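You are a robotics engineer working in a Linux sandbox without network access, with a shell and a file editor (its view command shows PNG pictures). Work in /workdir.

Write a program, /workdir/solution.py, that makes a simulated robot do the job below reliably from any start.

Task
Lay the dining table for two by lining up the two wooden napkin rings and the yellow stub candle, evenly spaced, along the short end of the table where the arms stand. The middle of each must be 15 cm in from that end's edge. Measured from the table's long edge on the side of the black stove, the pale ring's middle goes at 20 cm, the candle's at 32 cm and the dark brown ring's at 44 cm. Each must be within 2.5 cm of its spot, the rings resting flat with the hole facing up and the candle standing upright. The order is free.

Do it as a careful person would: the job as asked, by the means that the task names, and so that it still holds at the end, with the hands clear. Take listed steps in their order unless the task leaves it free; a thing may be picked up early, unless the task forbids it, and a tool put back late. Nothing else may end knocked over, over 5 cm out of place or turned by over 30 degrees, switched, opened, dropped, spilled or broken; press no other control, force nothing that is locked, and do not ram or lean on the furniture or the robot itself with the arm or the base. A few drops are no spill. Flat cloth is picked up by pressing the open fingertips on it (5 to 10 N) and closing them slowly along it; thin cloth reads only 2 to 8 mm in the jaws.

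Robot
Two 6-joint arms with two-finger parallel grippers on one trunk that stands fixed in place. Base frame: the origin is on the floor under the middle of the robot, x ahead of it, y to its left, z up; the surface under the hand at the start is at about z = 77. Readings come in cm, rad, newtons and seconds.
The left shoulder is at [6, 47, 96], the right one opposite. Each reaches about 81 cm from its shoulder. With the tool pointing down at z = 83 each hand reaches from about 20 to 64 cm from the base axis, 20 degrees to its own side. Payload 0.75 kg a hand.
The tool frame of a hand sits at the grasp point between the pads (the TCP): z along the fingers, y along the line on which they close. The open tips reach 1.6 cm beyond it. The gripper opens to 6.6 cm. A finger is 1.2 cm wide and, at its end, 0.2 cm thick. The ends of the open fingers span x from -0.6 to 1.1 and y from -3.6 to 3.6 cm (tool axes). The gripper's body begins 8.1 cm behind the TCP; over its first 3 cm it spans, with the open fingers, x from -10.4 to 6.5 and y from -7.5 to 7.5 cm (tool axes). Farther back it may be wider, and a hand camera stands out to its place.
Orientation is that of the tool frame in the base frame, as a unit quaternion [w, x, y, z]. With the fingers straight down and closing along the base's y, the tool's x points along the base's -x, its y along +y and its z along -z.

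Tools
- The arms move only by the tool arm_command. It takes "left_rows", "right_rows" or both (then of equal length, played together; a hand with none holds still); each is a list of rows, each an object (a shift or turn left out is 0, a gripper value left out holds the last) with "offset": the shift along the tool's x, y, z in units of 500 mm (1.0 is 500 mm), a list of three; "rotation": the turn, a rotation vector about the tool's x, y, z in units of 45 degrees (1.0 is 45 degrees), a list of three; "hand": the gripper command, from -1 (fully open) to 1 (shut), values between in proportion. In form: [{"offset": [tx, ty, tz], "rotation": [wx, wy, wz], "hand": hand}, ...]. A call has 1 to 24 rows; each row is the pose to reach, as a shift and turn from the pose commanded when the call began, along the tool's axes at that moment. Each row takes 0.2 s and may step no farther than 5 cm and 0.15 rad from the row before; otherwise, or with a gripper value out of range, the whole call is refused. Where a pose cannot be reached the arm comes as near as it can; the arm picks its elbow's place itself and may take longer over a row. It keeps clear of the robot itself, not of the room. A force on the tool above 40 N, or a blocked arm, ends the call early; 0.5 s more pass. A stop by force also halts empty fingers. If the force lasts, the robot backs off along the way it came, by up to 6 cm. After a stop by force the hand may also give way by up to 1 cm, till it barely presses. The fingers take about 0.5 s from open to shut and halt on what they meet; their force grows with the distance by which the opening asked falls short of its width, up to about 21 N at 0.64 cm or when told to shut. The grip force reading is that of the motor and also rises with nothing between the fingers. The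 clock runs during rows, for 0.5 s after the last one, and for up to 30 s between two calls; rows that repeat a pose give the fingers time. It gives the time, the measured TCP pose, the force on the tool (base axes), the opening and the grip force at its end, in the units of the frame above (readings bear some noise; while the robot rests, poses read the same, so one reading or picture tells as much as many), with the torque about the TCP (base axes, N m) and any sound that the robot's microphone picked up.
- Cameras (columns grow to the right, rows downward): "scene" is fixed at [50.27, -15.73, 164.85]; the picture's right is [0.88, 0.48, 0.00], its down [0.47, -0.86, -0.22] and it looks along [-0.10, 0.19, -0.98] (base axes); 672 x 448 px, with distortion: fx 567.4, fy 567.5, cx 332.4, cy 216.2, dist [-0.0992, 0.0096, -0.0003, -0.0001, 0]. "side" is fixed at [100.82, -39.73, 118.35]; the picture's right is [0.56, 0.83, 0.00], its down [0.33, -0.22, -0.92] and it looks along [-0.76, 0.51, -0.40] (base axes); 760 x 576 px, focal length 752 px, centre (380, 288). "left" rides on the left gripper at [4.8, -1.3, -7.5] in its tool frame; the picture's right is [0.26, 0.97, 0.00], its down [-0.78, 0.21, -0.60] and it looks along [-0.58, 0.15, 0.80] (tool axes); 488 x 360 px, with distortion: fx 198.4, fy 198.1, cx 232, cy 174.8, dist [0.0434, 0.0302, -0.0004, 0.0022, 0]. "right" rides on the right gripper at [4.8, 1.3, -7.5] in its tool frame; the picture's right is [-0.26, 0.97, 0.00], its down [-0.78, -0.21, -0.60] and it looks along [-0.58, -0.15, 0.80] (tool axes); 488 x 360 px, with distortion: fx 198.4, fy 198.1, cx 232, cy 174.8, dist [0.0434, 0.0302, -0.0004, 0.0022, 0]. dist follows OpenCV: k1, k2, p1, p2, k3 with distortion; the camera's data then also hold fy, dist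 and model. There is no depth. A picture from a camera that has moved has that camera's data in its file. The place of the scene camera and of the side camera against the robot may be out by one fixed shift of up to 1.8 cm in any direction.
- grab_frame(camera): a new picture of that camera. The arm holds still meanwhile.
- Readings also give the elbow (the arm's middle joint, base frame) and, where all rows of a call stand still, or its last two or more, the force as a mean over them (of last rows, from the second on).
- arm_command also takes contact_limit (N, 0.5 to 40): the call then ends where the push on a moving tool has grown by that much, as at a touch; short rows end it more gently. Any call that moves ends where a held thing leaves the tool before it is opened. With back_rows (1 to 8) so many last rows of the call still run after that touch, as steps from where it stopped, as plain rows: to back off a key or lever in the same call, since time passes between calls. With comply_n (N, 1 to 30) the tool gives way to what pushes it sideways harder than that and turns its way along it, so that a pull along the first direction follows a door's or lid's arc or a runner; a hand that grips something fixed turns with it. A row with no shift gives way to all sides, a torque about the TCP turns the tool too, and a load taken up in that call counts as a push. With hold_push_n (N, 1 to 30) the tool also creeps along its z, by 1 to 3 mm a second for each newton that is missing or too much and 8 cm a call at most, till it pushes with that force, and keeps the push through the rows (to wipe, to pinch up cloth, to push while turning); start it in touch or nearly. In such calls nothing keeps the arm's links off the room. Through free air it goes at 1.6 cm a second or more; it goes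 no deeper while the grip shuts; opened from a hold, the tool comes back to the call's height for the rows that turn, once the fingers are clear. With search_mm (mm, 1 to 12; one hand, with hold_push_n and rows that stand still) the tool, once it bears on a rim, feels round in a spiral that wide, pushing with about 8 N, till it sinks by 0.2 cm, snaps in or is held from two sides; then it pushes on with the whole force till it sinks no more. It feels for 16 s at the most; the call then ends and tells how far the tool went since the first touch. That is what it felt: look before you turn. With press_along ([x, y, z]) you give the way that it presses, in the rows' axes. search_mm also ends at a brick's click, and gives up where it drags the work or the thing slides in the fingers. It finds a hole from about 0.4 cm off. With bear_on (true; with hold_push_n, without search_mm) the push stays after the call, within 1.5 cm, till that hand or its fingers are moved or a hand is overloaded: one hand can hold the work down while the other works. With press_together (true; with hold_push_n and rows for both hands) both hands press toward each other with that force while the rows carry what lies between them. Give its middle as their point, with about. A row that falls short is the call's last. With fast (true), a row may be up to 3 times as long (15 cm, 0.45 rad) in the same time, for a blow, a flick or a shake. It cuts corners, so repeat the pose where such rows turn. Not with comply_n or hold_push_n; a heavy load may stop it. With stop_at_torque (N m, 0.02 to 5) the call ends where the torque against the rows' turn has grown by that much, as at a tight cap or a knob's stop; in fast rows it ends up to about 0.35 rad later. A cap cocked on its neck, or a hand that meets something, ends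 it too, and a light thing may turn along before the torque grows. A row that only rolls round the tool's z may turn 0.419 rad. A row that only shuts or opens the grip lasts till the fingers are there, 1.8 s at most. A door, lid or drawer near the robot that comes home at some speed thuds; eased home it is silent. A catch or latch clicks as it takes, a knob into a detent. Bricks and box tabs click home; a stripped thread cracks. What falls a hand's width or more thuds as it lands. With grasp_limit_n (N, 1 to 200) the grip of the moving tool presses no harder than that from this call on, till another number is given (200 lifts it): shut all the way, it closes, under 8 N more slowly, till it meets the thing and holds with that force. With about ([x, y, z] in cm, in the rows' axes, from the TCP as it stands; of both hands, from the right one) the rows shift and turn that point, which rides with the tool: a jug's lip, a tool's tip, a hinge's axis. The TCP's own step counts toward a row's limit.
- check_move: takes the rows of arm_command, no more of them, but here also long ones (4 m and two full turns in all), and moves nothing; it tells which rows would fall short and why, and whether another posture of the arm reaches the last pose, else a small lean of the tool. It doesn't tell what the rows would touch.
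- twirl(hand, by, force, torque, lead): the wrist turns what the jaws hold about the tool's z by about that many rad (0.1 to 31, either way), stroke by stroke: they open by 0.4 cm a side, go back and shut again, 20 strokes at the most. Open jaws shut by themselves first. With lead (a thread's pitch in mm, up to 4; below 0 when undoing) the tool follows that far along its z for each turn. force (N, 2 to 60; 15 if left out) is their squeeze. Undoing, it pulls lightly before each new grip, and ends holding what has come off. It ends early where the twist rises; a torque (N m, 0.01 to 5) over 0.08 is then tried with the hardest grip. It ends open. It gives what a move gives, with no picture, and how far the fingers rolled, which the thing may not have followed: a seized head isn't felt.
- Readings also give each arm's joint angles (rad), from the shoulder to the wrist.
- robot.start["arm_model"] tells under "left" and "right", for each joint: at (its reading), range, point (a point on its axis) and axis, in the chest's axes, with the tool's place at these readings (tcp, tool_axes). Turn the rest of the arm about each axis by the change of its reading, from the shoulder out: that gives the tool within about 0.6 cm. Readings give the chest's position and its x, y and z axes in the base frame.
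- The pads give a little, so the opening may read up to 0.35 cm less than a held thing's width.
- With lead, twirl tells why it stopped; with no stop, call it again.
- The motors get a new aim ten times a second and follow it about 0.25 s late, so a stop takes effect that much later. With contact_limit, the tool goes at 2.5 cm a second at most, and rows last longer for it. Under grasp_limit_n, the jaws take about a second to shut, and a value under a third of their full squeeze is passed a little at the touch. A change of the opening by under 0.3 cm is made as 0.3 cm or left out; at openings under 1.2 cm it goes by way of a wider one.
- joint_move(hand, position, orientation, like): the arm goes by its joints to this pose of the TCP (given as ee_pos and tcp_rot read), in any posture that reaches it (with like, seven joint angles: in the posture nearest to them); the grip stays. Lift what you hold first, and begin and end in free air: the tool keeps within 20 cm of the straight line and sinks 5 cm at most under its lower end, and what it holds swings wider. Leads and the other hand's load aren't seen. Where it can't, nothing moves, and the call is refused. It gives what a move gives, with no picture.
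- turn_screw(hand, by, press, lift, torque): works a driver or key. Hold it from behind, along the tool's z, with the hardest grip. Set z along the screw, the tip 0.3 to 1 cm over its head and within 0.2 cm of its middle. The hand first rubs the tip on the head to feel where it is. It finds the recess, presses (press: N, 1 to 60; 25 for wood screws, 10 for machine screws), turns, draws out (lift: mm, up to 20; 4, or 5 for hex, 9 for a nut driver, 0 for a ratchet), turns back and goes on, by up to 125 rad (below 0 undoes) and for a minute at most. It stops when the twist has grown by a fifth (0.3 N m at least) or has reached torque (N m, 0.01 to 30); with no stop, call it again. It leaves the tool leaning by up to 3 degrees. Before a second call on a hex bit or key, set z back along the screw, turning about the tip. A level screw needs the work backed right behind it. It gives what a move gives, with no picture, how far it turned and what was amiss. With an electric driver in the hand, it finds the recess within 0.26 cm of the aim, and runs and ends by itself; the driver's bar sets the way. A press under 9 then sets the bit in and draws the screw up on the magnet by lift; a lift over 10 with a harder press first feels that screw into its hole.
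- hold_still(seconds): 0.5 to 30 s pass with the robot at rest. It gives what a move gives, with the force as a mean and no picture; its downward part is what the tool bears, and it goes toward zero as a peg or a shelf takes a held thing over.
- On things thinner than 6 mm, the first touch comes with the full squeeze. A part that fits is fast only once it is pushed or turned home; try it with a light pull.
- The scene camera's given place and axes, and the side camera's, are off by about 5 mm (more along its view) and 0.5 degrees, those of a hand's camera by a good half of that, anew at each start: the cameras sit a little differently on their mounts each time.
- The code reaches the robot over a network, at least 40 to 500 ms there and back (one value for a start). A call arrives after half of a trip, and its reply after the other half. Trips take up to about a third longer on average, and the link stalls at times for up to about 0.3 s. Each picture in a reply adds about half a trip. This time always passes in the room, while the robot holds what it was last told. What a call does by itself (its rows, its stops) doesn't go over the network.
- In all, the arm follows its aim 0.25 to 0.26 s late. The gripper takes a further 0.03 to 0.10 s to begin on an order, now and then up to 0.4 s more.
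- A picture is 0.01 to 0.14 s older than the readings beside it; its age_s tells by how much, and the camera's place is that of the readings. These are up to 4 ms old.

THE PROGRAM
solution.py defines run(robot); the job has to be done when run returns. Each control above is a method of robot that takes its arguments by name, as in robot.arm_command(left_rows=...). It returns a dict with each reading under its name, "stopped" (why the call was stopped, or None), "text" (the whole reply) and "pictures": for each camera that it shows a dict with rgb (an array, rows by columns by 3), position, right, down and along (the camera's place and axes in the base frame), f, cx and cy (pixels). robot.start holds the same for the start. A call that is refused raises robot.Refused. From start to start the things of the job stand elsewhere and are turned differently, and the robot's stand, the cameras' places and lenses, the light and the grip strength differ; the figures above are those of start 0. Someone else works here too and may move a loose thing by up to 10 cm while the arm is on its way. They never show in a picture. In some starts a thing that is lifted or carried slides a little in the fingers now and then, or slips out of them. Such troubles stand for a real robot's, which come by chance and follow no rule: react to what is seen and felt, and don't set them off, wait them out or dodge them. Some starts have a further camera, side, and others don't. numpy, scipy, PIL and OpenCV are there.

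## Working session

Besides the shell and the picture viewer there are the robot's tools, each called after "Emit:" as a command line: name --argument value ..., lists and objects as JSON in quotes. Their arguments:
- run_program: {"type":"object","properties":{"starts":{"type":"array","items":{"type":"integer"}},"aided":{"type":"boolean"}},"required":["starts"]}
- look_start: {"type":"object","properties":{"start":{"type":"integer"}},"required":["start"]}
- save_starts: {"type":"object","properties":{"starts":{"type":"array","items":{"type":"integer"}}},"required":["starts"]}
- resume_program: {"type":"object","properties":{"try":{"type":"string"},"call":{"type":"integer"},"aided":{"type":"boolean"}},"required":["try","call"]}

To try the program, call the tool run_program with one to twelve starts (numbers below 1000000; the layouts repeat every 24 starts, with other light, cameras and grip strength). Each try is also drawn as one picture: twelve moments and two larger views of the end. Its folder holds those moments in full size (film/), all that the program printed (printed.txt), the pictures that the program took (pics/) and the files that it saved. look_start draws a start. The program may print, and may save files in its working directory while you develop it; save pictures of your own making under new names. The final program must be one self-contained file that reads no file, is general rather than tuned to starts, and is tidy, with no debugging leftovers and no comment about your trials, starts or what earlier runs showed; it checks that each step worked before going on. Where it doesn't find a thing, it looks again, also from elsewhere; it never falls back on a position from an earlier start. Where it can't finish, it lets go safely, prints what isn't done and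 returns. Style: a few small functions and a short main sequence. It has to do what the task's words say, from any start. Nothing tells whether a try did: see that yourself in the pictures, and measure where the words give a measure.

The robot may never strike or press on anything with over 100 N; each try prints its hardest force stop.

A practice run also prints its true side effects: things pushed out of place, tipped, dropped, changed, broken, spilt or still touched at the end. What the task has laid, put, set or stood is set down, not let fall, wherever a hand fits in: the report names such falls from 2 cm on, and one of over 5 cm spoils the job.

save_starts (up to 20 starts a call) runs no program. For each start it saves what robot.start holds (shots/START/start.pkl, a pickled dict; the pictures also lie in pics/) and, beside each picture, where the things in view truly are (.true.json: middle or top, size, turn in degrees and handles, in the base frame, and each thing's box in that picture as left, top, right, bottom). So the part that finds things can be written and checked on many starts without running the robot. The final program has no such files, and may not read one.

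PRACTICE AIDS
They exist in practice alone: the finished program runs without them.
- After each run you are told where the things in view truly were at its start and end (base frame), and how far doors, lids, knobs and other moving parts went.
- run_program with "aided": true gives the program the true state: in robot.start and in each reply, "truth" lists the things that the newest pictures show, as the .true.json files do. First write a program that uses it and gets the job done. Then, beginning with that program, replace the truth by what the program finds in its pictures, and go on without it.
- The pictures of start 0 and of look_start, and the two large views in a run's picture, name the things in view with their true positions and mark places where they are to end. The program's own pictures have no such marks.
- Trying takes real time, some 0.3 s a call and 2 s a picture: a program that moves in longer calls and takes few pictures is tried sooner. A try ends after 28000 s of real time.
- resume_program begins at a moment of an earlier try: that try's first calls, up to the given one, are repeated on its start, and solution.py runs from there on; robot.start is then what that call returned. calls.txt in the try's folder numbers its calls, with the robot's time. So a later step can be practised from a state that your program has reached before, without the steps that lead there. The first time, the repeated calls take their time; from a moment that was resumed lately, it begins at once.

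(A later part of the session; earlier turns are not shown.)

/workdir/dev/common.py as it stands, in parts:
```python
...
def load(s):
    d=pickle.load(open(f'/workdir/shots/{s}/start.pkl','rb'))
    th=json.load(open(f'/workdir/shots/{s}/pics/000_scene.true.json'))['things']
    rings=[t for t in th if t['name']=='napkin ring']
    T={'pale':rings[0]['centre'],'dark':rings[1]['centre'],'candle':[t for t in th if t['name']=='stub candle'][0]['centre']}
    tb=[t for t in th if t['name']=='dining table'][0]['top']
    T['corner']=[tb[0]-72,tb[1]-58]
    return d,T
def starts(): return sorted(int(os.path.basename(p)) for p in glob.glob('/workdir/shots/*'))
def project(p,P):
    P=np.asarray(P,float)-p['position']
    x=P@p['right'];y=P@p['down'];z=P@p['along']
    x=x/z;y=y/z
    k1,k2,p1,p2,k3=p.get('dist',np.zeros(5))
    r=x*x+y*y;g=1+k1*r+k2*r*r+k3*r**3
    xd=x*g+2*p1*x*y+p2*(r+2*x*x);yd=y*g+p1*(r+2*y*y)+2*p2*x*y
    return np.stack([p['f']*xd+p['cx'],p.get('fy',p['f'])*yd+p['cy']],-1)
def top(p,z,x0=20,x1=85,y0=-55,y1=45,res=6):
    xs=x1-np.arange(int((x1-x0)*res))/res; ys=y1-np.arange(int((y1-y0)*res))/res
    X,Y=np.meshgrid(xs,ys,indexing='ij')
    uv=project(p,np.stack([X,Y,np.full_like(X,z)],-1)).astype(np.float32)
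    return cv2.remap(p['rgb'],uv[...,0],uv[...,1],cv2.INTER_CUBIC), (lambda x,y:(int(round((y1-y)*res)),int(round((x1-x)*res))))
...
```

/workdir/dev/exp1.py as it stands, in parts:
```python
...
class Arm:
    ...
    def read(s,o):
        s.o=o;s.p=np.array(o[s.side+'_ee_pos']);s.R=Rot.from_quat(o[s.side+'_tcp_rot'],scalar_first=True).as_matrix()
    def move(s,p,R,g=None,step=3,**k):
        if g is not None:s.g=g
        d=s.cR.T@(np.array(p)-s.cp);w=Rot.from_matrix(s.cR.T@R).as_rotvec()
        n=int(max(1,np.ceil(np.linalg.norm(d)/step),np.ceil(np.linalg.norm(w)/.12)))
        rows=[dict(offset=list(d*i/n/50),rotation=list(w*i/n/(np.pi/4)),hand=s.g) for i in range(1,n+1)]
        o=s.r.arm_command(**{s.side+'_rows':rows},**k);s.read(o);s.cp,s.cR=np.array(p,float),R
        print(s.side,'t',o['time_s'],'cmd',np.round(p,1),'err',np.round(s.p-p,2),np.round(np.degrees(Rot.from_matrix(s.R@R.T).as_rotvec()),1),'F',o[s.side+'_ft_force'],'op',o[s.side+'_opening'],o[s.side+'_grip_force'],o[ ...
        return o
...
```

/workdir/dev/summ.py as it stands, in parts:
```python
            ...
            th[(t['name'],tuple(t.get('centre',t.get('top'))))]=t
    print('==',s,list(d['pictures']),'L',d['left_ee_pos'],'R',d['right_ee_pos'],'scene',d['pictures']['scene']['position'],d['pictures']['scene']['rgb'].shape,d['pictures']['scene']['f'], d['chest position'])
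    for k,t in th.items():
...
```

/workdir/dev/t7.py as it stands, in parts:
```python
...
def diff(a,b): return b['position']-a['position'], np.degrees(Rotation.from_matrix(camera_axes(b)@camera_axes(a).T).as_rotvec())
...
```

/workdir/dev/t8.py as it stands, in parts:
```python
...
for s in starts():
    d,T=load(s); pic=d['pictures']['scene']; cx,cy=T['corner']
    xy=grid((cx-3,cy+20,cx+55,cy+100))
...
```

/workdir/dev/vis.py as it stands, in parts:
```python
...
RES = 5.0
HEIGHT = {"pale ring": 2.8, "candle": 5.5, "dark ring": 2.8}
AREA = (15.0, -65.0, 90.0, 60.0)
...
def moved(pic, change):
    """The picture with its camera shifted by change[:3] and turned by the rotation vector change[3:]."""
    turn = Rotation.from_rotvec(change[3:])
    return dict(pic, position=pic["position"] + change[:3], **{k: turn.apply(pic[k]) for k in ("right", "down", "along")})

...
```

View /workdir/dev/m1.png

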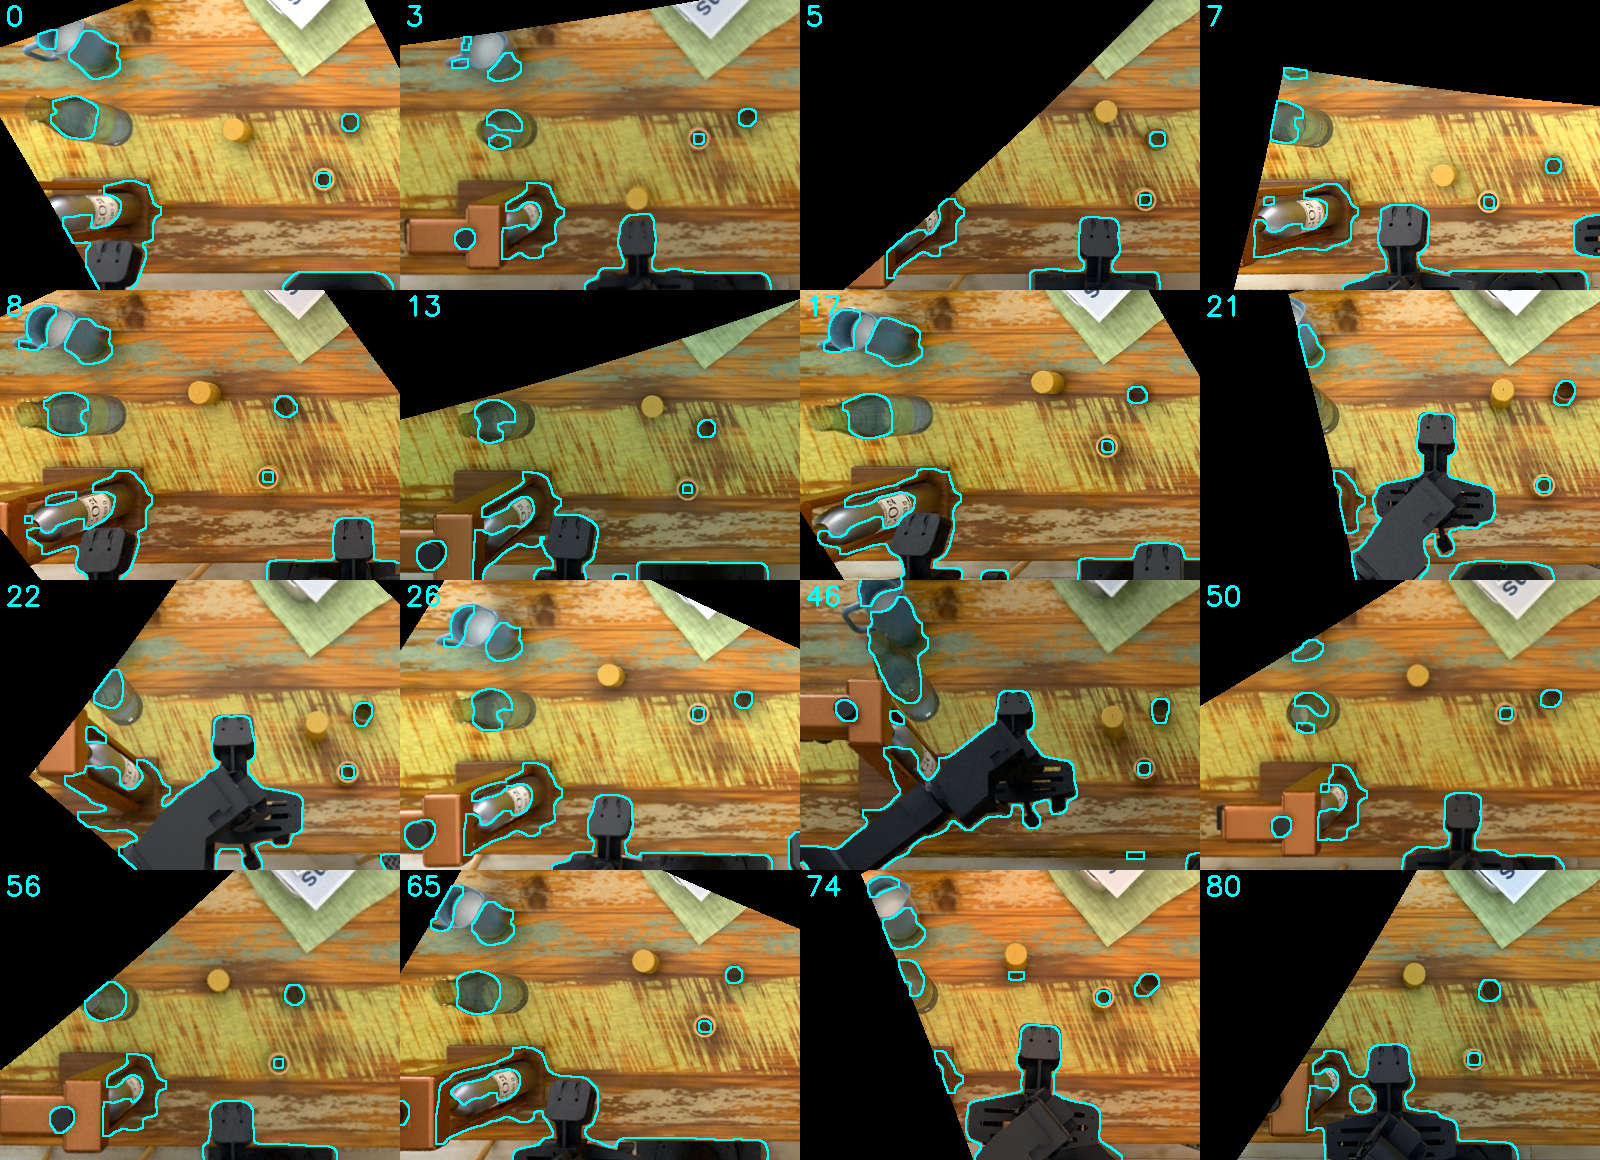

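```bash
cd /workdir/dev; cat > main.py <<'E'
"""Line up two napkin rings and a candle along the near end of the dining table.

All places are in cm, in the frame of the scene camera's picture of the table top. A hand
finds its true pose in that frame by matching the wood grain in its own picture to that
picture. A tool pose is (x, y, z, yaw, tilt): the jaws close along a level line, and the
fingers lean from straight down by tilt towards the compass direction yaw.
"""
import itertools

import cv2
import numpy as np
from scipy.optimize import least_squares
from scipy.spatial.transform import Rotation

TABLE_Z = 77.0
INSET = 15.0
FROM_SIDE = {"pale ring": 20.0, "candle": 32.0, "dark ring": 44.0}
HEIGHT = {"pale ring": 2.8, "candle": 5.5, "dark ring": 2.8}
GRIP_HEIGHT = {"pale ring": 1.7, "candle": 3.2, "dark ring": 1.7}
RADIUS = 2.3
GOOD_ENOUGH = 1.0
TOLERANCE = 2.5

RES = 5.0  # pixels per cm in top views
CLUTTER_HEIGHT = 32.0
OPEN, SHUT = -1.0, 1.0
PAD_DEPTH = 0.5  # from the TCP along the fingers to where the pads take a thing
HOVER = 10.0
LIFT = 4.5
# The open gripper as balls (x, y, z, radius) in the tool frame.
GRIPPER = np.array(
    [(0.2, side * y, z, r) for side in (-1, 1)
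     for y, z, r in ((3.5, 1.0, 0.8), (4.0, -1.0, 1.3), (4.7, -3.5, 2.0), (5.0, -6.0, 2.2),
                     (5.3, -9.5, 2.6), (1.8, -9.5, 2.6))]
    + [(5.0, 0, -8.2, 2.2), (-7.5, 0, -11.0, 3.3), (0, 0, -14.5, 3.3)])


class Setback(Exception):
    """A step did not work; the hand withdraws and the table is looked at afresh."""


# ---------------------------------------------------------------- pictures

def camera_axes(pic):
    return np.stack([pic["right"], pic["down"], pic["along"]], axis=1)


def moved(pic, shift, turn):
    """The same picture with its camera shifted and turned."""
    axes = {key: turn.apply(pic[key]) for key in ("right", "down", "along")}
    return dict(pic, position=pic["position"] + shift, **axes)


def project(pic, points):
    local = (points - pic["position"]) @ camera_axes(pic)
    depth = np.maximum(local[..., 2], 1e-3)
    x, y = (np.clip(local[..., k] / depth, -1.6, 1.6) for k in (0, 1))
    k1, k2, p1, p2, k3 = pic.get("dist", np.zeros(5))
    r2 = x * x + y * y
    radial = 1 + r2 * (k1 + r2 * (k2 + r2 * k3))
    u = x * radial + 2 * p1 * x * y + p2 * (r2 + 2 * x * x)
    v = y * radial + 2 * p2 * x * y + p1 * (r2 + 2 * y * y)
    return pic["f"] * u + pic["cx"], pic.get("fy", pic["f"]) * v + pic["cy"]


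def grid(centre, half_x, half_y):
    steps = [c + np.arange(-half, half, 1 / RES) for c, half in zip(centre, (half_x, half_y))]
    return np.stack(np.meshgrid(*steps, indexing="ij"), axis=-1)


WORK_AREA = grid((52, 0), 38, 62)


def top_view(pic, xy, height=0.0):
    """Log colours of the level plane at this height over the table, and where it is in view."""
    u, v = project(pic, np.dstack([xy, np.full(xy.shape[:2], TABLE_Z + height)]))
    rows, cols = pic["rgb"].shape[:2]
    seen = (u > 1) & (u < cols - 2) & (v > 1) & (v < rows - 2)
    rgb = cv2.remap(pic["rgb"].astype(np.float32), u.astype(np.float32), v.astype(np.float32),
                    cv2.INTER_LINEAR, borderMode=cv2.BORDER_REPLICATE)
    return cv2.GaussianBlur(np.log(rgb + 8), (0, 0), 0.6), seen


def table_colour(view, seen):
    warm = seen & (view[..., 0] - view[..., 2] > 0.4)
    return np.median(view[warm], axis=0) if warm.any() else np.zeros(3)


# ---------------------------------------------------------------- a hand camera's true pose

def grain(pic, xy):
    """The table's fine pattern from above, and where it can be trusted."""
    view, seen = top_view(pic, xy)
    steep = np.linalg.norm(xy - pic["position"][:2], axis=-1) < 2.4 * (pic["position"][2] - TABLE_Z)
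    green = view[..., 1]
    pattern = cv2.GaussianBlur(green, (0, 0), 0.8) - cv2.GaussianBlur(green, (0, 0), 6.0)
    return pattern, seen & steep & (view[..., 0] - view[..., 2] > 0.15)


def match_grain(pic, scene, reach):
    """Pairs of places: where a patch of table lies by this picture and by the scene picture."""
    span = min(2.4 * (pic["position"][2] - TABLE_Z), 45) + reach
    xy = grid(pic["position"], span, span)
    (own, own_ok), (known, known_ok) = grain(pic, xy), grain(scene, xy)
    half, far = int(2.2 * RES), int(reach * RES)
    rim = half + far
    pairs = []
    for i, j in itertools.product(range(rim, min(own.shape) - rim, int(span / 4) + 1), repeat=2):
        patch = np.s_[i - half:i + half + 1, j - half:j + half + 1]
        if known_ok[i, j] and own_ok[patch].all():
            window = known[i - rim:i + rim + 1, j - rim:j + rim + 1]
            likeness = cv2.matchTemplate(window, own[patch], cv2.TM_CCOEFF_NORMED)
            _, best, _, (dj, di) = cv2.minMaxLoc(likeness)
            if best > 0.6 and 0 < di < 2 * far and 0 < dj < 2 * far:
                pairs.append((xy[i, j], xy[i + di - far, j + dj - far]))
    return np.array(pairs)


def register(pic, scene):
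    """The picture with its camera's pose fitted to the scene picture, or None."""
    def corrected(change):
        return moved(pic, change[:3], Rotation.from_rotvec(change[3:]))

    def misfit(change):
        trial = corrected(change)
        ways = rays @ camera_axes(trial).T
        hits = trial["position"] + ways * (TABLE_Z - trial["position"][2]) / ways[:, 2:]
        return np.r_[(hits[:, :2] - known).ravel(), 0.1 * change[:3], 2 * change[3:]]

    height = pic["position"][2] - TABLE_Z
    for reach in (height / 5, height / 10, 1.0, 0.8):
        pairs = match_grain(pic, scene, max(reach, 0.8))
        if len(pairs) < 20:
            return None
        _, agree = cv2.findHomography(pairs[:, 0], pairs[:, 1], cv2.RANSAC, 0.15 + reach / 15)
        if agree is None or agree.sum() < 12:
            return None
        own, known = pairs[agree.ravel() > 0].transpose(1, 0, 2)
        rays = (np.c_[own, np.full(len(own), TABLE_Z)] - pic["position"]) @ camera_axes(pic)
        pic = corrected(least_squares(misfit, np.zeros(6), loss="soft_l1", f_scale=0.2).x)
    return pic if len(known) >= max(20, 0.5 * len(pairs)) else None


# ---------------------------------------------------------------- the table and what is on it

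def rim_points(pic, axis):
    """Points where the table's wood ends towards -x (axis 0) or towards -y (axis 1)."""
    view, seen = top_view(pic, WORK_AREA)
    redness, warmth = view[..., 0] - view[..., 1], view[..., 1] - view[..., 2]
    wood = seen & (redness > 0.15) & (redness < 0.9) & (warmth > 0.35)
    beyond = seen & ((warmth < 0.35) if axis == 0 else ~wood)
    rim = np.ones_like(wood)
    for k in range(1, 9):
        rim &= np.roll(wood, -k, axis) & np.roll(beyond, k + 1, axis)
    return WORK_AREA[rim & np.roll(wood & ~np.roll(wood, 1, axis), 0, axis)] - 0.5 / RES


def best_line(points, normal):
    """Length and offset of the best supported line with this normal."""
    offsets = np.sort(points @ normal)
    if not len(offsets):
        return 0.0, 0.0
    counts = np.searchsorted(offsets, offsets + 0.8) - np.arange(len(offsets))
    first = counts.argmax()
    return counts[first] / RES, np.median(offsets[first:first + counts[first]])


def spokes(image, radius, count=16):
    """For every pixel, the image's values on a circle around it."""
    angles = np.arange(count) * 2 * np.pi / count
    shifts = [np.array([[1, 0, radius * RES * np.cos(a)], [0, 1, radius * RES * np.sin(a)]]) for a in angles]
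    return np.stack([cv2.warpAffine(image, shift, image.shape[1::-1], borderMode=cv2.BORDER_REPLICATE)
                     for shift in shifts])


def lowest(values, rank):
    return np.partition(values, rank, axis=0)[rank]


def candle_score(pic, xy):
    """Over 1 at the middle of an even, bright yellow disc with a clear outline."""
    view, seen = top_view(pic, xy, HEIGHT["candle"])
    view = view - table_colour(view, seen)
    weights = np.float32([1, 1, 0.5])
    disc = np.concatenate([spokes(view, 0.8, 8), spokes(view, 1.5)])
    colour = disc.mean(axis=0)
    unevenness = np.linalg.norm(disc.std(axis=0) * weights, axis=-1)
    outline = lowest(np.linalg.norm((spokes(view, 2.4) - colour) * weights, axis=-1), 3)
    yellow = (colour[..., 0] > -0.1) & (colour[..., 1] - colour[..., 2] > -0.25)
    return outline / (unevenness + 0.02) / 3 * yellow * seen


def ring_score(pic, xy, name):
    """Over 1 at the middle of a dark hole in a wooden rim of this ring's shade."""
    view, seen = top_view(pic, xy, HEIGHT[name])
    red, warmth = view[..., 0] - table_colour(view, seen)[0], view[..., 0] - view[..., 2]
    hole, rim, around = spokes(red, 1.1), spokes(red, 1.85), spokes(red, 3.0)
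    contrast, shade = lowest(rim - hole, 2), rim.mean(axis=0)
    if name == "pale ring":
        score = np.minimum(contrast / 0.35, 1 + 8 * (shade + 0.2))
    else:
        score = np.minimum(lowest(around - hole, 2) / 0.3, 1 - 8 * (shade + 0.2)) * (contrast > -0.05)
    wooden = (spokes(warmth, 1.85).mean(axis=0) > 0.3) & (lowest(spokes(warmth, 3.0), 2) > 0.3)
    return score * wooden * seen


def peak(score, xy):
    """The middle of the highest peak of a score, or None if it stays under 1."""
    best = np.unravel_index(score.argmax(), score.shape)
    if score[best] < 1:
        return None
    weights = np.maximum(score - 0.6 * score[best], 0) * (np.linalg.norm(xy - xy[best], axis=-1) < 1)
    return np.tensordot(weights, xy, 2) / weights.sum()


def find_thing(pic, name, table):
    score = candle_score(pic, WORK_AREA) if name == "candle" else ring_score(pic, WORK_AREA, name)
    return peak(score * table.covers(WORK_AREA), WORK_AREA)


def refind_thing(pic, name, expected):
    """The thing's place by a close hand picture, if it is still about where expected."""
    xy = grid(expected, 6, 6)
    if name == "candle":
        score = candle_score(pic, xy)
    else:
        red = top_view(pic, xy, HEIGHT[name])[0][..., 0].copy()
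        score = lowest(spokes(red, 1.85) - spokes(red, 1.3), 2) / 0.15
    return peak(score * (np.linalg.norm(xy - expected, axis=-1) < 2.5), xy)


class Table:
    """The table's near right corner, its directions, and how far each place is from clutter."""

    def __init__(self, pictures):
        points = rim_points(pictures[0], 0)
        normals = [np.array([np.cos(a), np.sin(a)]) for a in np.radians(np.arange(-12, 12.1, 0.25))]
        self.inward = max(normals, key=lambda normal: best_line(points, normal)[0])
        self.leftward = np.array([-self.inward[1], self.inward[0]])
        end_length, end = best_line(points, self.inward)
        points = np.concatenate([rim_points(pic, 1) for pic in pictures])
        side_length, side = best_line(points[points @ self.inward > end], self.leftward)
        self.found = end_length > 20 and side_length > 12
        self.corner = end * self.inward + side * self.leftward
        self.to_clutter = self.to_unseen = None

    def place(self, inset, from_side):
        return self.corner + inset * self.inward + from_side * self.leftward

    def spot(self, name):
        return self.place(INSET, FROM_SIDE[name])

    def covers(self, xy):
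        return ((xy - self.corner) @ self.inward > 1) & ((xy - self.corner) @ self.leftward > 1)

    def map_clutter(self, scene, things):
        """Take the foot of every large dark or grey patch for something tall."""
        view, seen = top_view(scene, WORK_AREA)
        view = cv2.GaussianBlur(view, (0, 0), 3) - table_colour(view, seen)
        odd = (view[..., 0] < -0.5) | ((view[..., 0] < -0.3) & (view[..., 0] - view[..., 2] < -0.45))
        odd &= seen & self.covers(WORK_AREA - 2 * (self.inward + self.leftward))
        for place in things.values():
            odd &= np.linalg.norm(WORK_AREA - place, axis=-1) > 5
        count, labels, stats, _ = cv2.connectedComponentsWithStats(odd.astype(np.uint8))
        away = np.linalg.norm(WORK_AREA - scene["position"][:2], axis=-1)
        feet = np.zeros_like(odd)
        for label in range(1, count):
            if stats[label, cv2.CC_STAT_AREA] > 20 * RES ** 2:
                feet |= (labels == label) & (away < away[labels == label].min() + 11)
        unseen = ~seen & self.covers(WORK_AREA - 5 * self.inward)
        self.to_clutter, self.to_unseen = (
            cv2.distanceTransform((~mask).astype(np.uint8), cv2.DIST_L2, 5).clip(0, 1e3) / RES
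            for mask in (feet, unseen))


# ---------------------------------------------------------------- poses and routes

def tool_axes(pose):
    yaw, tilt = pose[..., 3], pose[..., 4]
    z = np.stack([np.sin(tilt) * np.cos(yaw), np.sin(tilt) * np.sin(yaw), -np.cos(tilt)], axis=-1)
    y = np.stack([-np.sin(yaw), np.cos(yaw), np.zeros_like(yaw)], axis=-1)
    return np.stack([np.cross(y, z), y, z], axis=-1)


def backed(pose, distance):
    return pose - np.r_[distance * tool_axes(pose)[:, 2], 0, 0]


def raised(pose, height):
    return pose + [0, 0, height, 0, 0]


def grip_pose(name, place, yaw, tilt):
    return backed(np.r_[place, TABLE_Z + GRIP_HEIGHT[name], yaw, tilt], PAD_DEPTH)


def approach(pose):
    """Waypoints that lead down to a grip pose."""
    return [raised(backed(pose, HOVER), 7), backed(pose, HOVER), pose]


def sampled(waypoints, count=6):
    return np.concatenate([np.linspace(a, b, count) for a, b in zip(waypoints, waypoints[1:])])


def shortfall(value, wanted):
    return max(0.0, wanted - value) ** 2


def route_cost(arm, waypoints, others, table, carrying=None):
    """Grows as a route nears the arm's limits, the other things or the clutter."""
    poses = sampled(waypoints)
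    balls, radii, slack, bend = arm.body(poses)
    cost = 0.4 * shortfall(slack.min(), 4.5) + 50 * shortfall(slack.min(), 1.2)
    cost += 0.02 * shortfall(bend.min(), 20) + 0.3 * shortfall(bend.min(), 8)
    cost += 5 * shortfall((balls[:, 2:, 2] - radii[2:]).min() - TABLE_Z, 1.0)

    def gap(across, top):
        above = np.maximum(balls[..., 2] - TABLE_Z - top, 0)
        return (np.hypot(np.maximum(across, 0), above) - radii).min()

    for name, place in others.items():
        clear = gap(np.linalg.norm(balls[..., :2] - place, axis=-1) - RADIUS, HEIGHT[name] + 0.5)
        if carrying:
            clear = min(clear, np.linalg.norm(poses[:, :2] - place, axis=-1).min() - 2 * RADIUS)
        cost += shortfall(clear, 2.5) + 50 * shortfall(clear, 0.7)
    cells = np.rint((balls[..., :2] - WORK_AREA[0, 0]) * RES).astype(int)
    cells = tuple(np.moveaxis(np.clip(cells, 0, np.array(WORK_AREA.shape[:2]) - 1), -1, 0))
    cost += shortfall(gap(table.to_clutter[cells], CLUTTER_HEIGHT), 4)
    cost += 0.2 * shortfall(gap(table.to_unseen[cells], CLUTTER_HEIGHT), 2)
    return cost


def best_grip(arm, name, place, tilt, others, table):
    """Cost and pose of the best way for this arm to grip at a place with a given tilt."""
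    options = []
    for swing in np.radians(np.arange(-70, 71, 10)):
        pose = grip_pose(name, place, arm.bearing(place) + swing, tilt)
        cost = route_cost(arm, [arm.rest] + approach(pose), others, table) + swing ** 2
        options.append((cost, pose))
    return min(options, key=lambda option: option[0])


def best_carry(arm, name, pick, drop, others, table):
    """Cost and waypoints of the best low way from one grip pose to another."""
    start, end = raised(pick, LIFT / 2), raised(drop, LIFT / 2)
    way = end[:2] - start[:2]
    aside = np.r_[-way[1], way[0], 0, 0, 0] / max(np.linalg.norm(way), 1e-6)
    options = []
    for share, detour in itertools.product((0.5, 0.25, 0.75), np.arange(-14, 15, 2)):
        via = start + share * (end - start) + detour * aside
        route = sampled([start, via, end], 3)
        cost = route_cost(arm, route, others, table, name) + 0.05 * abs(detour)
        options.append((cost, [raised(pose, LIFT / 2) for pose in (start, via, end)]))
    return min(options, key=lambda option: option[0])


def plan_move(arms, name, target, things, table):
    """The cheapest (cost, arm, name, pick pose, carry waypoints, drop pose) for one move."""
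    others = {other: place for other, place in things.items() if other != name}
    options = []
    for arm, tilt in itertools.product(arms, np.radians(np.arange(10, 56, 5))):
        pick_cost, pick = best_grip(arm, name, things[name], tilt, others, table)
        drop_cost, drop = best_grip(arm, name, target, tilt, others, table)
        options.append((pick_cost + drop_cost + 2 * tilt ** 2, arm, pick, drop))
    cost, arm, pick, drop = min(options, key=lambda option: option[0])
    carry_cost, carry = best_carry(arm, name, pick, drop, others, table)
    return cost + carry_cost, arm, name, pick, carry, drop


# ---------------------------------------------------------------- the arms

class Arm:
    def __init__(self, robot, side):
        self.robot, self.side = robot, side
        model = robot.start["arm_model"][side]
        joints = np.array([model["point"][k] for k in (1, 3, 5)] + [model["tcp"]])
        self.shoulder = joints[0] + robot.start["chest position"]
        self.links = np.linalg.norm(np.diff(joints, axis=0), axis=1)
        self.shift, self.turn = np.zeros(3), Rotation.identity()  # from pose as read to true pose
        self.grip = OPEN
        self.read(robot.start)
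        self.aim = self.position, self.rotation
        facing = self.rotation.apply([0, 1, 0])
        self.pose = np.r_[self.position, np.arctan2(-facing[0], facing[1]), 0]
        home = np.array([9.0, 0.42 * self.shoulder[1]])
        self.rest = np.r_[home, TABLE_Z + 28, self.bearing(home), 0]

    def read(self, reply):
        self.position = np.array(reply[self.side + "_ee_pos"], float)
        self.rotation = Rotation.from_quat(np.roll(reply[self.side + "_tcp_rot"], -1))
        self.opening = reply[self.side + "_opening"]
        self.joints = reply[self.side + "_joint angles"]

    def bearing(self, place):
        return np.arctan2(place[1] - self.shoulder[1], place[0] - self.shoulder[0])

    def body(self, poses):
        """Balls that cover gripper and forearm, their radii, the reach to spare, the wrist's bend."""
        upper, fore, hand = self.links
        axes = tool_axes(poses)
        wrist = poses[:, :3] - hand * axes[:, :, 2]
        line = wrist - self.shoulder - self.shift
        length = np.linalg.norm(line, axis=1, keepdims=True)
        line = line / length
        up = [0, 0, 1] - line[:, 2:] * line
        up /= np.linalg.norm(up, axis=1, keepdims=True)
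        along = np.minimum((length ** 2 + fore ** 2 - upper ** 2) / (2 * length), fore)
        forearm = along * line - np.sqrt(fore ** 2 - along ** 2) * up
        under = np.cross(np.cross(up, line), forearm / fore)
        bend = np.degrees(np.arcsin(np.clip((under * axes[:, :, 2]).sum(axis=1), -1, 1)))
        shares = np.linspace(0, 1, 9)
        balls = np.concatenate([poses[:, None, :3] + GRIPPER[:, :3] @ axes.transpose(0, 2, 1),
                                wrist[:, None] - shares[:, None] * forearm[:, None]], axis=1)
        radii = np.r_[GRIPPER[:, 3], np.full(len(shares), 3.3)]
        return balls, radii, upper + fore - length[:, 0], bend

    def send(self, aims, **options):
        """Run through poses given in the frame of the readings."""
        for first in range(0, len(aims), 24):
            part, back = aims[first:first + 24], self.aim[1].inv()
            rows = [{"offset": (back.apply(position - self.aim[0]) / 50).tolist(),
                     "rotation": ((back * rotation).as_rotvec() / (np.pi / 4)).tolist(),
                     "hand": self.grip} for position, rotation in part]
            reply = self.robot.arm_command(**{self.side + "_rows": rows}, **options)
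            self.read(reply)
            self.aim = part[-1]
            print(f"   [{reply['time_s']}] {self.side} aim {self.aim[0].round(1)} err {(self.position - self.aim[0]).round(2)} rot {np.degrees((self.rotation * self.aim[1].inv()).as_rotvec()).round(1)} F {reply[self.side + '_ft_force']} op {self.opening} j {np.round(self.joints, 2)[4:]} {reply['stopped']}")  # DEBUG
            if reply["stopped"]:
                self.aim = self.position, self.rotation
                self.pose = np.r_[self.position + self.shift, self.pose[3:]]
                raise Setback(f"the {self.side} arm was stopped: {reply['stopped']}")

    def go(self, *waypoints, step=3.5, lead=(0, 0, 0), **options):
        """Move the true tool pose along straight lines; lead is added to make up for friction."""
        aims, last = [], self.aim
        for pose in waypoints:
            position = pose[:3] - self.shift + lead
            rotation = self.turn.inv() * Rotation.from_matrix(tool_axes(pose))
            swing = (rotation * last[1].inv()).as_rotvec()
            count = int(max(np.linalg.norm(position - last[0]) / step, np.linalg.norm(swing) / 0.11)) + 1
            aims += [(last[0] + k / count * (position - last[0]),
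                      Rotation.from_rotvec(k / count * swing) * last[1]) for k in range(1, count + 1)]
            last = aims[-1]
        self.pose = waypoints[-1]
        self.send(aims, **options)

    def miss(self):
        return self.pose[:3] - self.shift - self.position

    def settle(self, pose, within, step=1.0):
        """Go to a pose and push the command on until the readings agree with it."""
        lead = np.zeros(3)
        for _ in range(4):
            self.go(pose, step=step, lead=lead)
            if np.linalg.norm(self.miss()) < within:
                break
            lead = np.clip(lead + 0.9 * self.miss(), -1.5, 1.5)

    def set_grip(self, grip):
        self.grip = grip
        self.send([self.aim] * 2)

    def park(self):
        """Go back over the stand, out of the scene camera's way."""
        self.go(self.rest)

    def calibrate(self, pic, scene):
        """Learn the true pose from a picture just taken. Gives the picture placed by it, or None."""
        lever = pic["position"] - self.position
        guess = moved(pic, self.shift + self.turn.apply(lever) - lever, self.turn)
        true = register(guess, scene)
        if true is not None:
            self.turn = Rotation.from_matrix(camera_axes(true) @ camera_axes(pic).T)
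            self.shift = true["position"] - self.turn.apply(lever) - self.position
        print(f"   {self.side} calibrated {true is not None} {self.shift.round(2)} {np.degrees(self.turn.as_rotvec()).round(1)}")  # DEBUG
        return true or guess, true is not None

    def look(self, scene):
        return self.calibrate(picture(self.robot, self.side), scene)


def picture(robot, camera):
    return robot.grab_frame(camera=camera)["pictures"][camera]


# ---------------------------------------------------------------- the job

def look_from(arm, place, scene):
    """A picture from high over a place by the table's near end, or None if it can't be placed."""
    arm.go(np.r_[place, TABLE_Z + 28, arm.bearing(place) / 3, 0.3])
    pic, placed = arm.look(scene)
    arm.park()
    return pic if placed else None


def find_table(right, scene):
    pictures = [scene]
    for place in ((33, -22), (38, -30), (30, -12)):
        pictures += filter(None, [look_from(right, place, scene)])
        table = Table(pictures)
        if table.found:
            return table
    return None


def find_things(arms, scene, table):
    things = {name: find_thing(scene, name, table) for name in FROM_SIDE}
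    for arm, place in ((arms[0], (33, 5)), (arms[1], (35, -15)), (arms[1], (42, -3))):
        missing = [name for name in things if things[name] is None]
        pic = look_from(arm, place, scene) if missing else None
        if pic is not None:
            things.update({name: find_thing(pic, name, table) for name in missing})
    return {name: place for name, place in things.items() if place is not None}


def next_move(arms, todo, things, table):
    """The easiest move to a final spot; if all are hard, a move to a free place on the way."""
    best = min((plan_move(arms, name, table.spot(name), things, table) for name in todo),
               key=lambda plan: plan[0])
    return best


def pick_up(arm, name, pose, place, scene):
    arm.go(*approach(pose)[:2])
    for distance in (HOVER, HOVER / 2):
        if distance < HOVER:
            arm.settle(backed(pose, distance), 0.5)
        found = refind_thing(arm.look(scene)[0], name, place)
        print("   refound", place.round(2), None if found is None else (found - place).round(2))  # DEBUG
        if found is None:
            raise Setback(f"the {name} is no longer where it was seen")
        place, pose = found, grip_pose(name, found, *pose[3:])
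    arm.settle(pose, 0.3)
    picture(arm.robot, arm.side)  # DEBUG
    arm.set_grip(SHUT)
    check_hold(arm, name)


def check_hold(arm, name):
    if not 3.2 < arm.opening < 5.3:
        raise Setback(f"the {name} is not in the fingers")


def put_down(arm, name, carry, pose, scene):
    arm.go(carry[0], step=1.2)
    check_hold(arm, name)
    arm.go(*carry[1:], step=2.0)
    check_hold(arm, name)
    arm.look(scene)
    arm.settle(raised(pose, -0.1), 0.4, step=0.8)
    check_hold(arm, name)


def withdraw(arm):
    arm.set_grip(OPEN)
    if arm.pose[2] < TABLE_Z + 12:
        arm.go(*approach(arm.pose)[1::-1], step=2.0)
    arm.park()


def run(robot):
    arms = [Arm(robot, "left"), Arm(robot, "right")]
    for arm in arms:
        arm.calibrate(robot.start["pictures"][arm.side], robot.start["pictures"]["scene"])
    for arm in arms:
        arm.park()
    table = find_table(arms[1], picture(robot, "scene"))
    if table is None:
        print("Not done: the table's edges were not found.")
        return
    print("corner", table.corner.round(2), table.inward.round(4))  # DEBUG
    for attempt in range(10):
        scene = picture(robot, "scene")
        things = find_things(arms, scene, table)
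        off = {name: np.linalg.norm(place - table.spot(name)) for name, place in things.items()}
        print("things", {k: v.round(1).tolist() for k, v in things.items()}, {k: round(float(v), 2) for k, v in off.items()})  # DEBUG
        todo = [name for name in things if off[name] > GOOD_ENOUGH]
        if not todo:
            break
        table.map_clutter(scene, things)
        cost, arm, name, pick, carry, drop = next_move(arms, todo, things, table)
        print("plan", round(cost, 1), arm.side, name, np.degrees(pick[3:]).round(), np.degrees(drop[3:]).round(), carry[1][:2].round())  # DEBUG
        try:
            pick_up(arm, name, pick, things[name], scene)
            put_down(arm, name, carry, drop, scene)
        except Setback as trouble:
            print(trouble)
        withdraw(arm)
E
cat > p1.py <<'E'
from common import load, starts
from main import *
import types,time,sys
def soda_gap(arm,wps,corner):
    balls,radii,slack,bend=arm.body(sampled(wps,12))
    lo=np.r_[corner[0]+8,corner[1]+69.5,77];hi=np.r_[corner[0]+18,corner[1]+88,108]
    d=np.linalg.norm(np.maximum(np.maximum(lo-balls,balls-hi),0),axis=-1)-radii
    return d.min(),slack.min(),bend.min()
class TT(Table):
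    def __init__(s,c):
        s.corner=np.array(c,float);s.inward=np.array([1.,0]);s.leftward=np.array([0,1.])
        q=WORK_AREA-s.corner
        feet=((abs(q[...,0]-13)<6)&(q[...,1]>68)&(q[...,1]<80))|(np.linalg.norm(q-[29,76],axis=-1)<4)
        s.to_clutter=cv2.distanceTransform((~feet).astype(np.uint8),cv2.DIST_L2,5)/RES; s.to_unseen=s.to_clutter*0+100
if __name__=='__main__':
  for s in [26]+[s for s in starts() if s<24]:
    d,T=load(s); rb=types.SimpleNamespace(start=d); arms=[Arm(rb,'left'),Arm(rb,'right')]
    tb=TT(T['corner']); things={n:np.array(T[n.split()[0]][:2]) for n in FROM_SIDE}
    todo=list(things); out=f'{s:2d} '
    while todo:
        cost,arm,name,pick,carry,drop=next_move(arms,todo,things,tb)
        g=soda_gap(arm,[arm.rest]+approach(pick)+carry+approach(drop)[::-1]+[arm.rest],tb.corner)
        out+=f'| {name[0]}{arm.side[0]} c{cost:5.1f} t{np.degrees(pick[4]):3.0f} y{np.degrees(pick[3]-arm.bearing(pick)):4.0f}{np.degrees(drop[3]-arm.bearing(drop)):4.0f} g{min(g[0],9):4.1f} s{g[1]:4.1f} b{g[2]:3.0f} '
        things[name]=tb.spot(name); todo.remove(name)
    print(out)
E
time python3 p1.py
```

```text
26 | dr c  4.7 t 30 y   0   0 g 9.0 s 4.9 b 31 | pr c  6.2 t 40 y   0 -60 g 9.0 s 4.7 b 18 | cl c 19.8 t 55 y  50  50 g 3.2 s 2.3 b 20 
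 0 | pr c  4.3 t 20 y   0   0 g 9.0 s 5.5 b 27 | cl c  1.2 t 40 y  30   0 g 5.9 s 4.4 b 24 | dr c  8.6 t 30 y   0   0 g 9.0 s 3.2 b 37 
 1 | cl c  0.2 t 20 y  -0   0 g 9.0 s 4.8 b 35 | pr c  6.2 t 35 y   0 -50 g 9.0 s 4.6 b 21 | dr c  8.5 t 30 y   0   0 g 9.0 s 3.4 b 39 
 3 | cl c  0.8 t 30 y  20   0 g 5.4 s 4.2 b 18 | dr c  7.8 t 30 y  -0   0 g 9.0 s 5.1 b 31 | pr c  6.2 t 40 y  20  60 g 9.0 s 4.3 b 22 
 4 | cl c  0.8 t 25 y   0  30 g 8.7 s 5.2 b 27 | dr c 49.6 t 50 y  40 -40 g 9.0 s 0.7 b 18 | pr c 26.2 t 20 y  20   0 g 9.0 s 0.7 b 26 
 5 | pr c  4.0 t 10 y   0  -0 g 9.0 s 4.8 b 42 | cl c  1.3 t 40 y  10 -20 g 6.6 s 4.4 b 17 | dr c  8.2 t 30 y -20  -0 g 9.0 s 3.5 b 36 
 6 | pr c  5.9 t 35 y -10 -50 g 9.0 s 4.1 b 21 | cl c  1.7 t 30 y  40   0 g 5.6 s 8.2 b 26 | dl c  4.2 t 15 y   0  -0 g 7.8 s 4.8 b 40 
 7 | cl c  0.8 t 20 y  10   0 g 6.4 s 4.8 b 33 | pr c 15.3 t 20 y   0   0 g 9.0 s 2.5 b 26 | dr c 54.4 t 30 y  60   0 g 9.0 s 0.2 b 39 
 8 | pr c  4.7 t 25 y   0 -30 g 9.0 s 4.1 b 20 | cl c  5.7 t 55 y  60  50 g 5.0 s 3.5 b 22 | dl c  5.8 t 45 y  20  50 g 6.2 s 4.6 b 17 
 9 | pr c  4.2 t 15 y  -0  -0 g 9.0 s 6.4 b 34 | cl c  1.1 t 25 y  40   0 g 5.5 s 6.5 b 30 | dr c  8.2 t 30 y  -0   0 g 9.0 s 3.5 b 38 
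10 | cl c  1.6 t 25 y  40 -10 g 5.3 s 6.4 b 29 | pr c 22.7 t 25 y -20 -10 g 9.0 s 1.4 b 18 | dr c  8.1 t 30 y   0   0 g 9.0 s 3.5 b 38 
11 | pr c  4.2 t 15 y   0  -0 g 9.0 s 5.7 b 34 | cl c  0.5 t 20 y  30   0 g 5.9 s 4.8 b 33 | dr c  8.2 t 30 y   0   0 g 9.0 s 3.5 b 30 
12 | pr c  4.0 t 10 y   0   0 g 9.0 s 6.4 b 38 | cl c  0.6 t 30 y   0   0 g 5.8 s 4.2 b 24 | dr c  5.4 t 25 y  -0   0 g 9.0 s 5.0 b 40 
13 | pr c  5.0 t 30 y   0 -40 g 9.0 s 4.5 b 21 | cl c  1.4 t 30 y  40   0 g 5.6 s 4.8 b 31 | dl c  4.9 t 25 y   0   0 g 7.2 s 3.5 b 23 
14 | cl c  2.6 t 20 y  20   0 g 6.0 s 4.0 b 48 | pr c 39.7 t 25 y -10 -10 g 9.0 s 1.7 b 18 | dr c 28.1 t 35 y  40   0 g 9.0 s 1.9 b 29 
15 | pr c  4.5 t 25 y   0  -0 g 9.0 s 4.1 b 19 | dr c  4.6 t 30 y   0   0 g 9.0 s 4.5 b 33 | cl c 11.0 t 50 y  20  30 g 5.1 s 1.5 b 16 
16 | cr c  1.4 t 30 y  10  10 g 9.0 s 4.4 b 19 | dr c 47.6 t 20 y   0  30 g 9.0 s 1.2 b 42 | pr c 25.0 t 15 y  30   0 g 9.0 s 0.6 b 30 
17 | pr c  4.2 t 15 y   0   0 g 9.0 s 5.1 b 27 | dr c  4.5 t 25 y   0   0 g 9.0 s 4.2 b 32 | cl c 34.8 t 55 y  30  30 g 2.2 s 2.7 b 10 
18 | pr c  4.0 t 10 y  -0   0 g 9.0 s 7.2 b 38 | cr c  0.9 t 30 y   0  10 g 9.0 s 3.7 b 19 | dr c  5.4 t 25 y   0   0 g 9.0 s 4.6 b 40 
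19 | cl c  2.9 t 35 y  30   0 g 5.4 s 4.4 b 17 | dr c 27.7 t 30 y   0   0 g 9.0 s 3.5 b 33 | pr c 11.0 t 35 y  20 -50 g 9.0 s 2.8 b 21 
20 | pr c  4.2 t 15 y   0   0 g 9.0 s 6.0 b 34 | cl c  0.3 t 20 y  10   0 g 6.4 s 4.8 b 30 | dr c  8.1 t 30 y  -0   0 g 9.0 s 3.5 b 33 
21 | pr c  4.0 t 10 y   0   0 g 9.0 s 4.2 b 42 | cl c  1.5 t 35 y  10   0 g 6.0 s 3.3 b 22 | dr c 17.3 t 35 y   0   0 g 9.0 s 1.5 b 29 
22 | pr c  4.0 t 10 y  -0   0 g 9.0 s 4.8 b 43 | cr c  1.5 t 35 y -10 -20 g 9.0 s 3.9 b 18 | dr c  7.7 t 30 y -10   0 g 9.0 s 4.6 b 35 
23 | pr c  4.7 t 20 y -20   0 g 9.0 s 3.8 b 26 | cl c  1.2 t 35 y  40   0 g 6.2 s 9.8 b 22 | dr c  9.4 t 30 y  40   0 g 9.0 s 2.8 b 38 
real	0m31.441s
user	0m31.484s
sys	0m0.108s
```

```bash
cd /workdir/dev; python3 - <<'E'
s=open('main.py').read()
a=s.index('def backed(pose'); b=s.index('# ---------------------------------------------------------------- the arms')
new='''def backed(pose, distance):
    pose = pose.copy()
    pose[..., :3] -= distance * tool_axes(pose)[..., 2]
    return pose


def raised(pose, height):
    return pose + [0, 0, height, 0, 0]


def grip_pose(name, place, yaw, tilt):
    pose = np.stack(np.broadcast_arrays(*place, TABLE_Z + GRIP_HEIGHT[name], yaw, tilt), axis=-1)
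    return backed(pose, PAD_DEPTH)


def approach(pose):
    """Waypoints that lead down to a grip pose."""
    return [raised(backed(pose, HOVER), 7), backed(pose, HOVER), pose]


def shortfall(values, wanted):
    """The square of how far the least of a route's values stays under the wanted one."""
    return np.maximum(wanted - values.min(axis=0), 0) ** 2


def route_cost(arm, waypoints, others, table, samples=4, carrying=False):
    """For many routes at once: grows near the arm's limits, the other things and the clutter."""
    waypoints = np.broadcast_arrays(*waypoints)
    poses = np.concatenate([np.linspace(a, b, samples + 1)[1:] for a, b in zip(waypoints, waypoints[1:])])
    balls, radii, slack, bend = arm.body(poses)

    def gap(across, top):
        above = np.maximum(balls[..., 2] - TABLE_Z - top, 0)
        return (np.hypot(np.maximum(across, 0), above) - radii).min(axis=-1)

    cost = 0.4 * shortfall(slack, 4.5) + 50 * shortfall(slack, 1.2)
    cost += 0.02 * shortfall(bend, 20) + 0.3 * shortfall(bend, 8)
    cost += 5 * shortfall((balls[..., 2] - radii - TABLE_Z)[..., radii > 2].min(axis=-1), 1.5)
    for name, (x, y) in others.items():
        clear = gap(np.hypot(balls[..., 0] - x, balls[..., 1] - y) - RADIUS, HEIGHT[name] + 0.5)
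        if carrying:
            clear = np.minimum(clear, np.hypot(poses[..., 0] - x, poses[..., 1] - y) - 2 * RADIUS)
        cost += shortfall(clear, 2.5) + 50 * shortfall(clear, 0.7)
    cells = tuple(np.clip(np.rint((balls[..., k] - WORK_AREA[0, 0, k]) * RES).astype(int),
                          0, WORK_AREA.shape[k] - 1) for k in (0, 1))
    cost += shortfall(gap(table.to_clutter[cells], CLUTTER_HEIGHT), 4)
    cost += 0.2 * shortfall(gap(table.to_unseen[cells], CLUTTER_HEIGHT), 2)
    return cost


def best_grips(arm, name, place, others, table):
    """For each of TILTS, the cost and the pose of this arm's best grip at a place."""
    poses = grip_pose(name, place, arm.bearing(place) + SWINGS, TILTS[:, None])
    costs = route_cost(arm, [arm.rest] + approach(poses), others, table) + SWINGS ** 2
    return costs.min(axis=1), poses[np.arange(len(TILTS)), costs.argmin(axis=1)]


def best_carry(arm, pick, drop, others, table):
    """Cost and waypoints of the best low way from one grip pose to another, around the other things."""
    way = drop - pick
    aside = np.r_[-way[1], way[0], 0, 0, 0] / max(np.hypot(*way[:2]), 1e-6)
    shares, detours = np.array(list(itertools.product((0.5, 0.25, 0.75), range(-14, 15, 2)))).T
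    vias = pick + shares[:, None] * way + detours[:, None] * aside
    route = [raised(pose, LIFT / 2) for pose in (pick, vias, drop)]
    costs = route_cost(arm, route, others, table, samples=10, carrying=True) + 0.05 * abs(detours)
    return costs.min(), [raised(pose, LIFT) for pose in (pick, vias[costs.argmin()], drop)]


def plan_move(arms, name, target, things, table):
    """The cheapest Move of a thing to a target. The tilt is kept, so that the thing stays level."""
    others = {other: place for other, place in things.items() if other != name}
    moves = []
    for arm in arms:
        pick_costs, picks = best_grips(arm, name, things[name], others, table)
        drop_costs, drops = best_grips(arm, name, target, others, table)
        costs = pick_costs + drop_costs + 2 * TILTS ** 2
        k = costs.argmin()
        carry_cost, carry = best_carry(arm, picks[k], drops[k], others, table)
        moves.append(Move(costs[k] + carry_cost, arm, name, picks[k], carry, drops[k]))
    return min(moves, key=lambda move: move.cost)


def plan_order(arms, todo, things, table):
    """Total cost and first move of the cheapest order that takes each thing straight to its spot."""
    options = []
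    for name in todo:
        move = plan_move(arms, name, table.spot(name), things, table)
        rest = [other for other in todo if other != name]
        after = plan_order(arms, rest, {**things, name: table.spot(name)}, table)[0] if rest else 0
        options.append((move.cost + after, move))
    return min(options, key=lambda option: option[0])


def next_move(arms, todo, things, table):
    """The first move of the best order; where that is awkward, one that sets a thing aside first."""
    total, first = plan_order(arms, todo, things, table)
    for name, inset, from_side in itertools.product(todo, (8, 15, 23), (26, 38, 50)):
        if total < AWKWARD:
            break
        aside = table.place(inset, from_side)
        move = plan_move(arms, name, aside, things, table)
        cost = move.cost + AWKWARD / 2
        if cost < total:
            cost += plan_order(arms, todo, {**things, name: aside}, table)[0]
        if cost < total:
            total, first = cost, move
    return first


'''
s=s[:a]+new+s[b:]
a=s.index('    def body(self'); b=s.index('    def send(self')
s=s[:a]+'''    def body(self, poses):
        """Balls that cover gripper and forearm, their radii, the reach to spare, the wrist's bend."""
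        upper, fore, hand = self.links
        axes = tool_axes(poses)
        wrist = poses[..., :3] - hand * axes[..., 2]
        line = wrist - self.shoulder - self.shift
        length = np.linalg.norm(line, axis=-1, keepdims=True)
        line = line / length
        up = ([0, 0, 1] - line[..., 2:] * line) / np.sqrt(1 - line[..., 2:] ** 2)
        along = np.clip((length ** 2 + fore ** 2 - upper ** 2) / (2 * length), -fore, fore)
        across = np.sqrt(fore ** 2 - along ** 2)
        forearm, under = along * line - across * up, -(across * line + along * up) / fore
        bend = np.degrees(np.arcsin(np.clip((under * axes[..., 2]).sum(axis=-1), -1, 1)))
        shares = np.linspace(0, 1, 9)[:, None]
        balls = np.concatenate([poses[..., None, :3] + GRIPPER[:, :3] @ np.swapaxes(axes, -1, -2),
                                wrist[..., None, :] - shares * forearm[..., None, :]], axis=-2)
        radii = np.r_[GRIPPER[:, 3], np.full(len(shares), 3.3)]
        return balls, radii, upper + fore - length[..., 0], bend

'''+s[b:]
a=s.index('def next_move(arms, todo, things, table):\n    """The easiest'); b=s.index('def pick_up')
s=s[:a]+s[b:]
s=s.replace('LIFT = 4.5\n','LIFT = 4.5\nTILTS = np.radians(np.arange(10, 56, 5))\nSWINGS = np.radians(np.arange(-70, 71, 10))  # yaw, counted from the line out of the shoulder\nAWKWARD = 40.0  # cost of a plan from which on a detour is considered\n')
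s=s.replace('class Setback','Move = collections.namedtuple("Move", "cost arm name pick carry drop")\n\n\nclass Setback').replace('import itertools','import collections\nimport itertools')
open('main.py','w').write(s)
s=open('p1.py').read()
s=s.replace('arm.body(sampled(wps,12))','arm.body(np.concatenate([np.linspace(a,b,12) for a,b in zip(wps,wps[1:])]))')
a=s.index("if __name__")
s=s[:a]+'''if __name__=='__main__':
  rnd=len(sys.argv)>1; rng=np.random.default_rng(int(sys.argv[1]) if rnd else 0)
  for s in [26]+[s for s in starts() if s<24]:
    d,T=load(s); rb=types.SimpleNamespace(start=d); arms=[Arm(rb,'left'),Arm(rb,'right')]
    tb=TT(T['corner']); things={n:np.array(T[n.split()[0]][:2]) for n in FROM_SIDE}
    if rnd:
        n=list(things)[rng.integers(3)]
        while True:
            a=rng.uniform(0,6.28);p=things[n]+rng.uniform(5,10)*np.array([np.cos(a),np.sin(a)])
            if all(np.linalg.norm(p-q)>6.5 for k,q in things.items() if k!=n):break
        things[n]=p
    todo=list(things); out=f'{s:2d} '; t=time.time(); worst=0
    for it in range(6):
        todo=[n for n in things if np.linalg.norm(things[n]-tb.spot(n))>1]
        if not todo: break
        cost,arm,name,pick,carry,drop=next_move(arms,todo,things,tb); worst=max(worst,cost)
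        g=soda_gap(arm,[arm.rest]+approach(pick)+carry+approach(drop)[::-1]+[arm.rest],tb.corner)
        out+=f'|{name[0]}{arm.side[0]} c{cost:3.0f} t{np.degrees(pick[4]):2.0f} y{np.degrees(pick[3]-arm.bearing(pick)):3.0f}{np.degrees(drop[3]-arm.bearing(drop)):4.0f} g{min(g[0],9):1.0f} s{g[1]:3.1f} '
        things[name]=backed(drop,-PAD_DEPTH)[:2]
    if worst>(25 if rnd else 8) or it>3: print(out,f'{time.time()-t:.0f}s', (n,p.round()) if rnd else '')
'''
open('p1.py','w').write(s)
E
python3 p1.py; echo; python3 p1.py 1
```

```text
26 |dr c  1 t30 y  0   0 g9 s4.9 |pr c  2 t40 y  0 -60 g9 s4.7 |cl c 15 t55 y 50  50 g3 s3.5  0s 
15 |pr c  0 t25 y  0  -0 g9 s4.1 |dr c  1 t30 y  0   0 g9 s4.5 |cl c  9 t50 y 20  30 g5 s1.5  0s 
17 |pr c  0 t15 y  0   0 g9 s5.1 |cl c 26 t55 y 30  30 g2 s2.7 |dr c  1 t25 y  0   0 g9 s4.2  0s 

26 |dr c  1 t30 y  0   0 g9 s4.9 |pr c  2 t40 y  0 -60 g9 s4.7 |cl c 42 t55 y 40  50 g1 s1.6  8s ('candle', array([69., 15.]))
21 |pr c  0 t10 y  0   0 g9 s4.2 |cl c  1 t35 y 10   0 g6 s3.3 |dr c 37 t55 y-10 -40 g9 s1.1  0s ('dark ring', array([70., -6.]))
```

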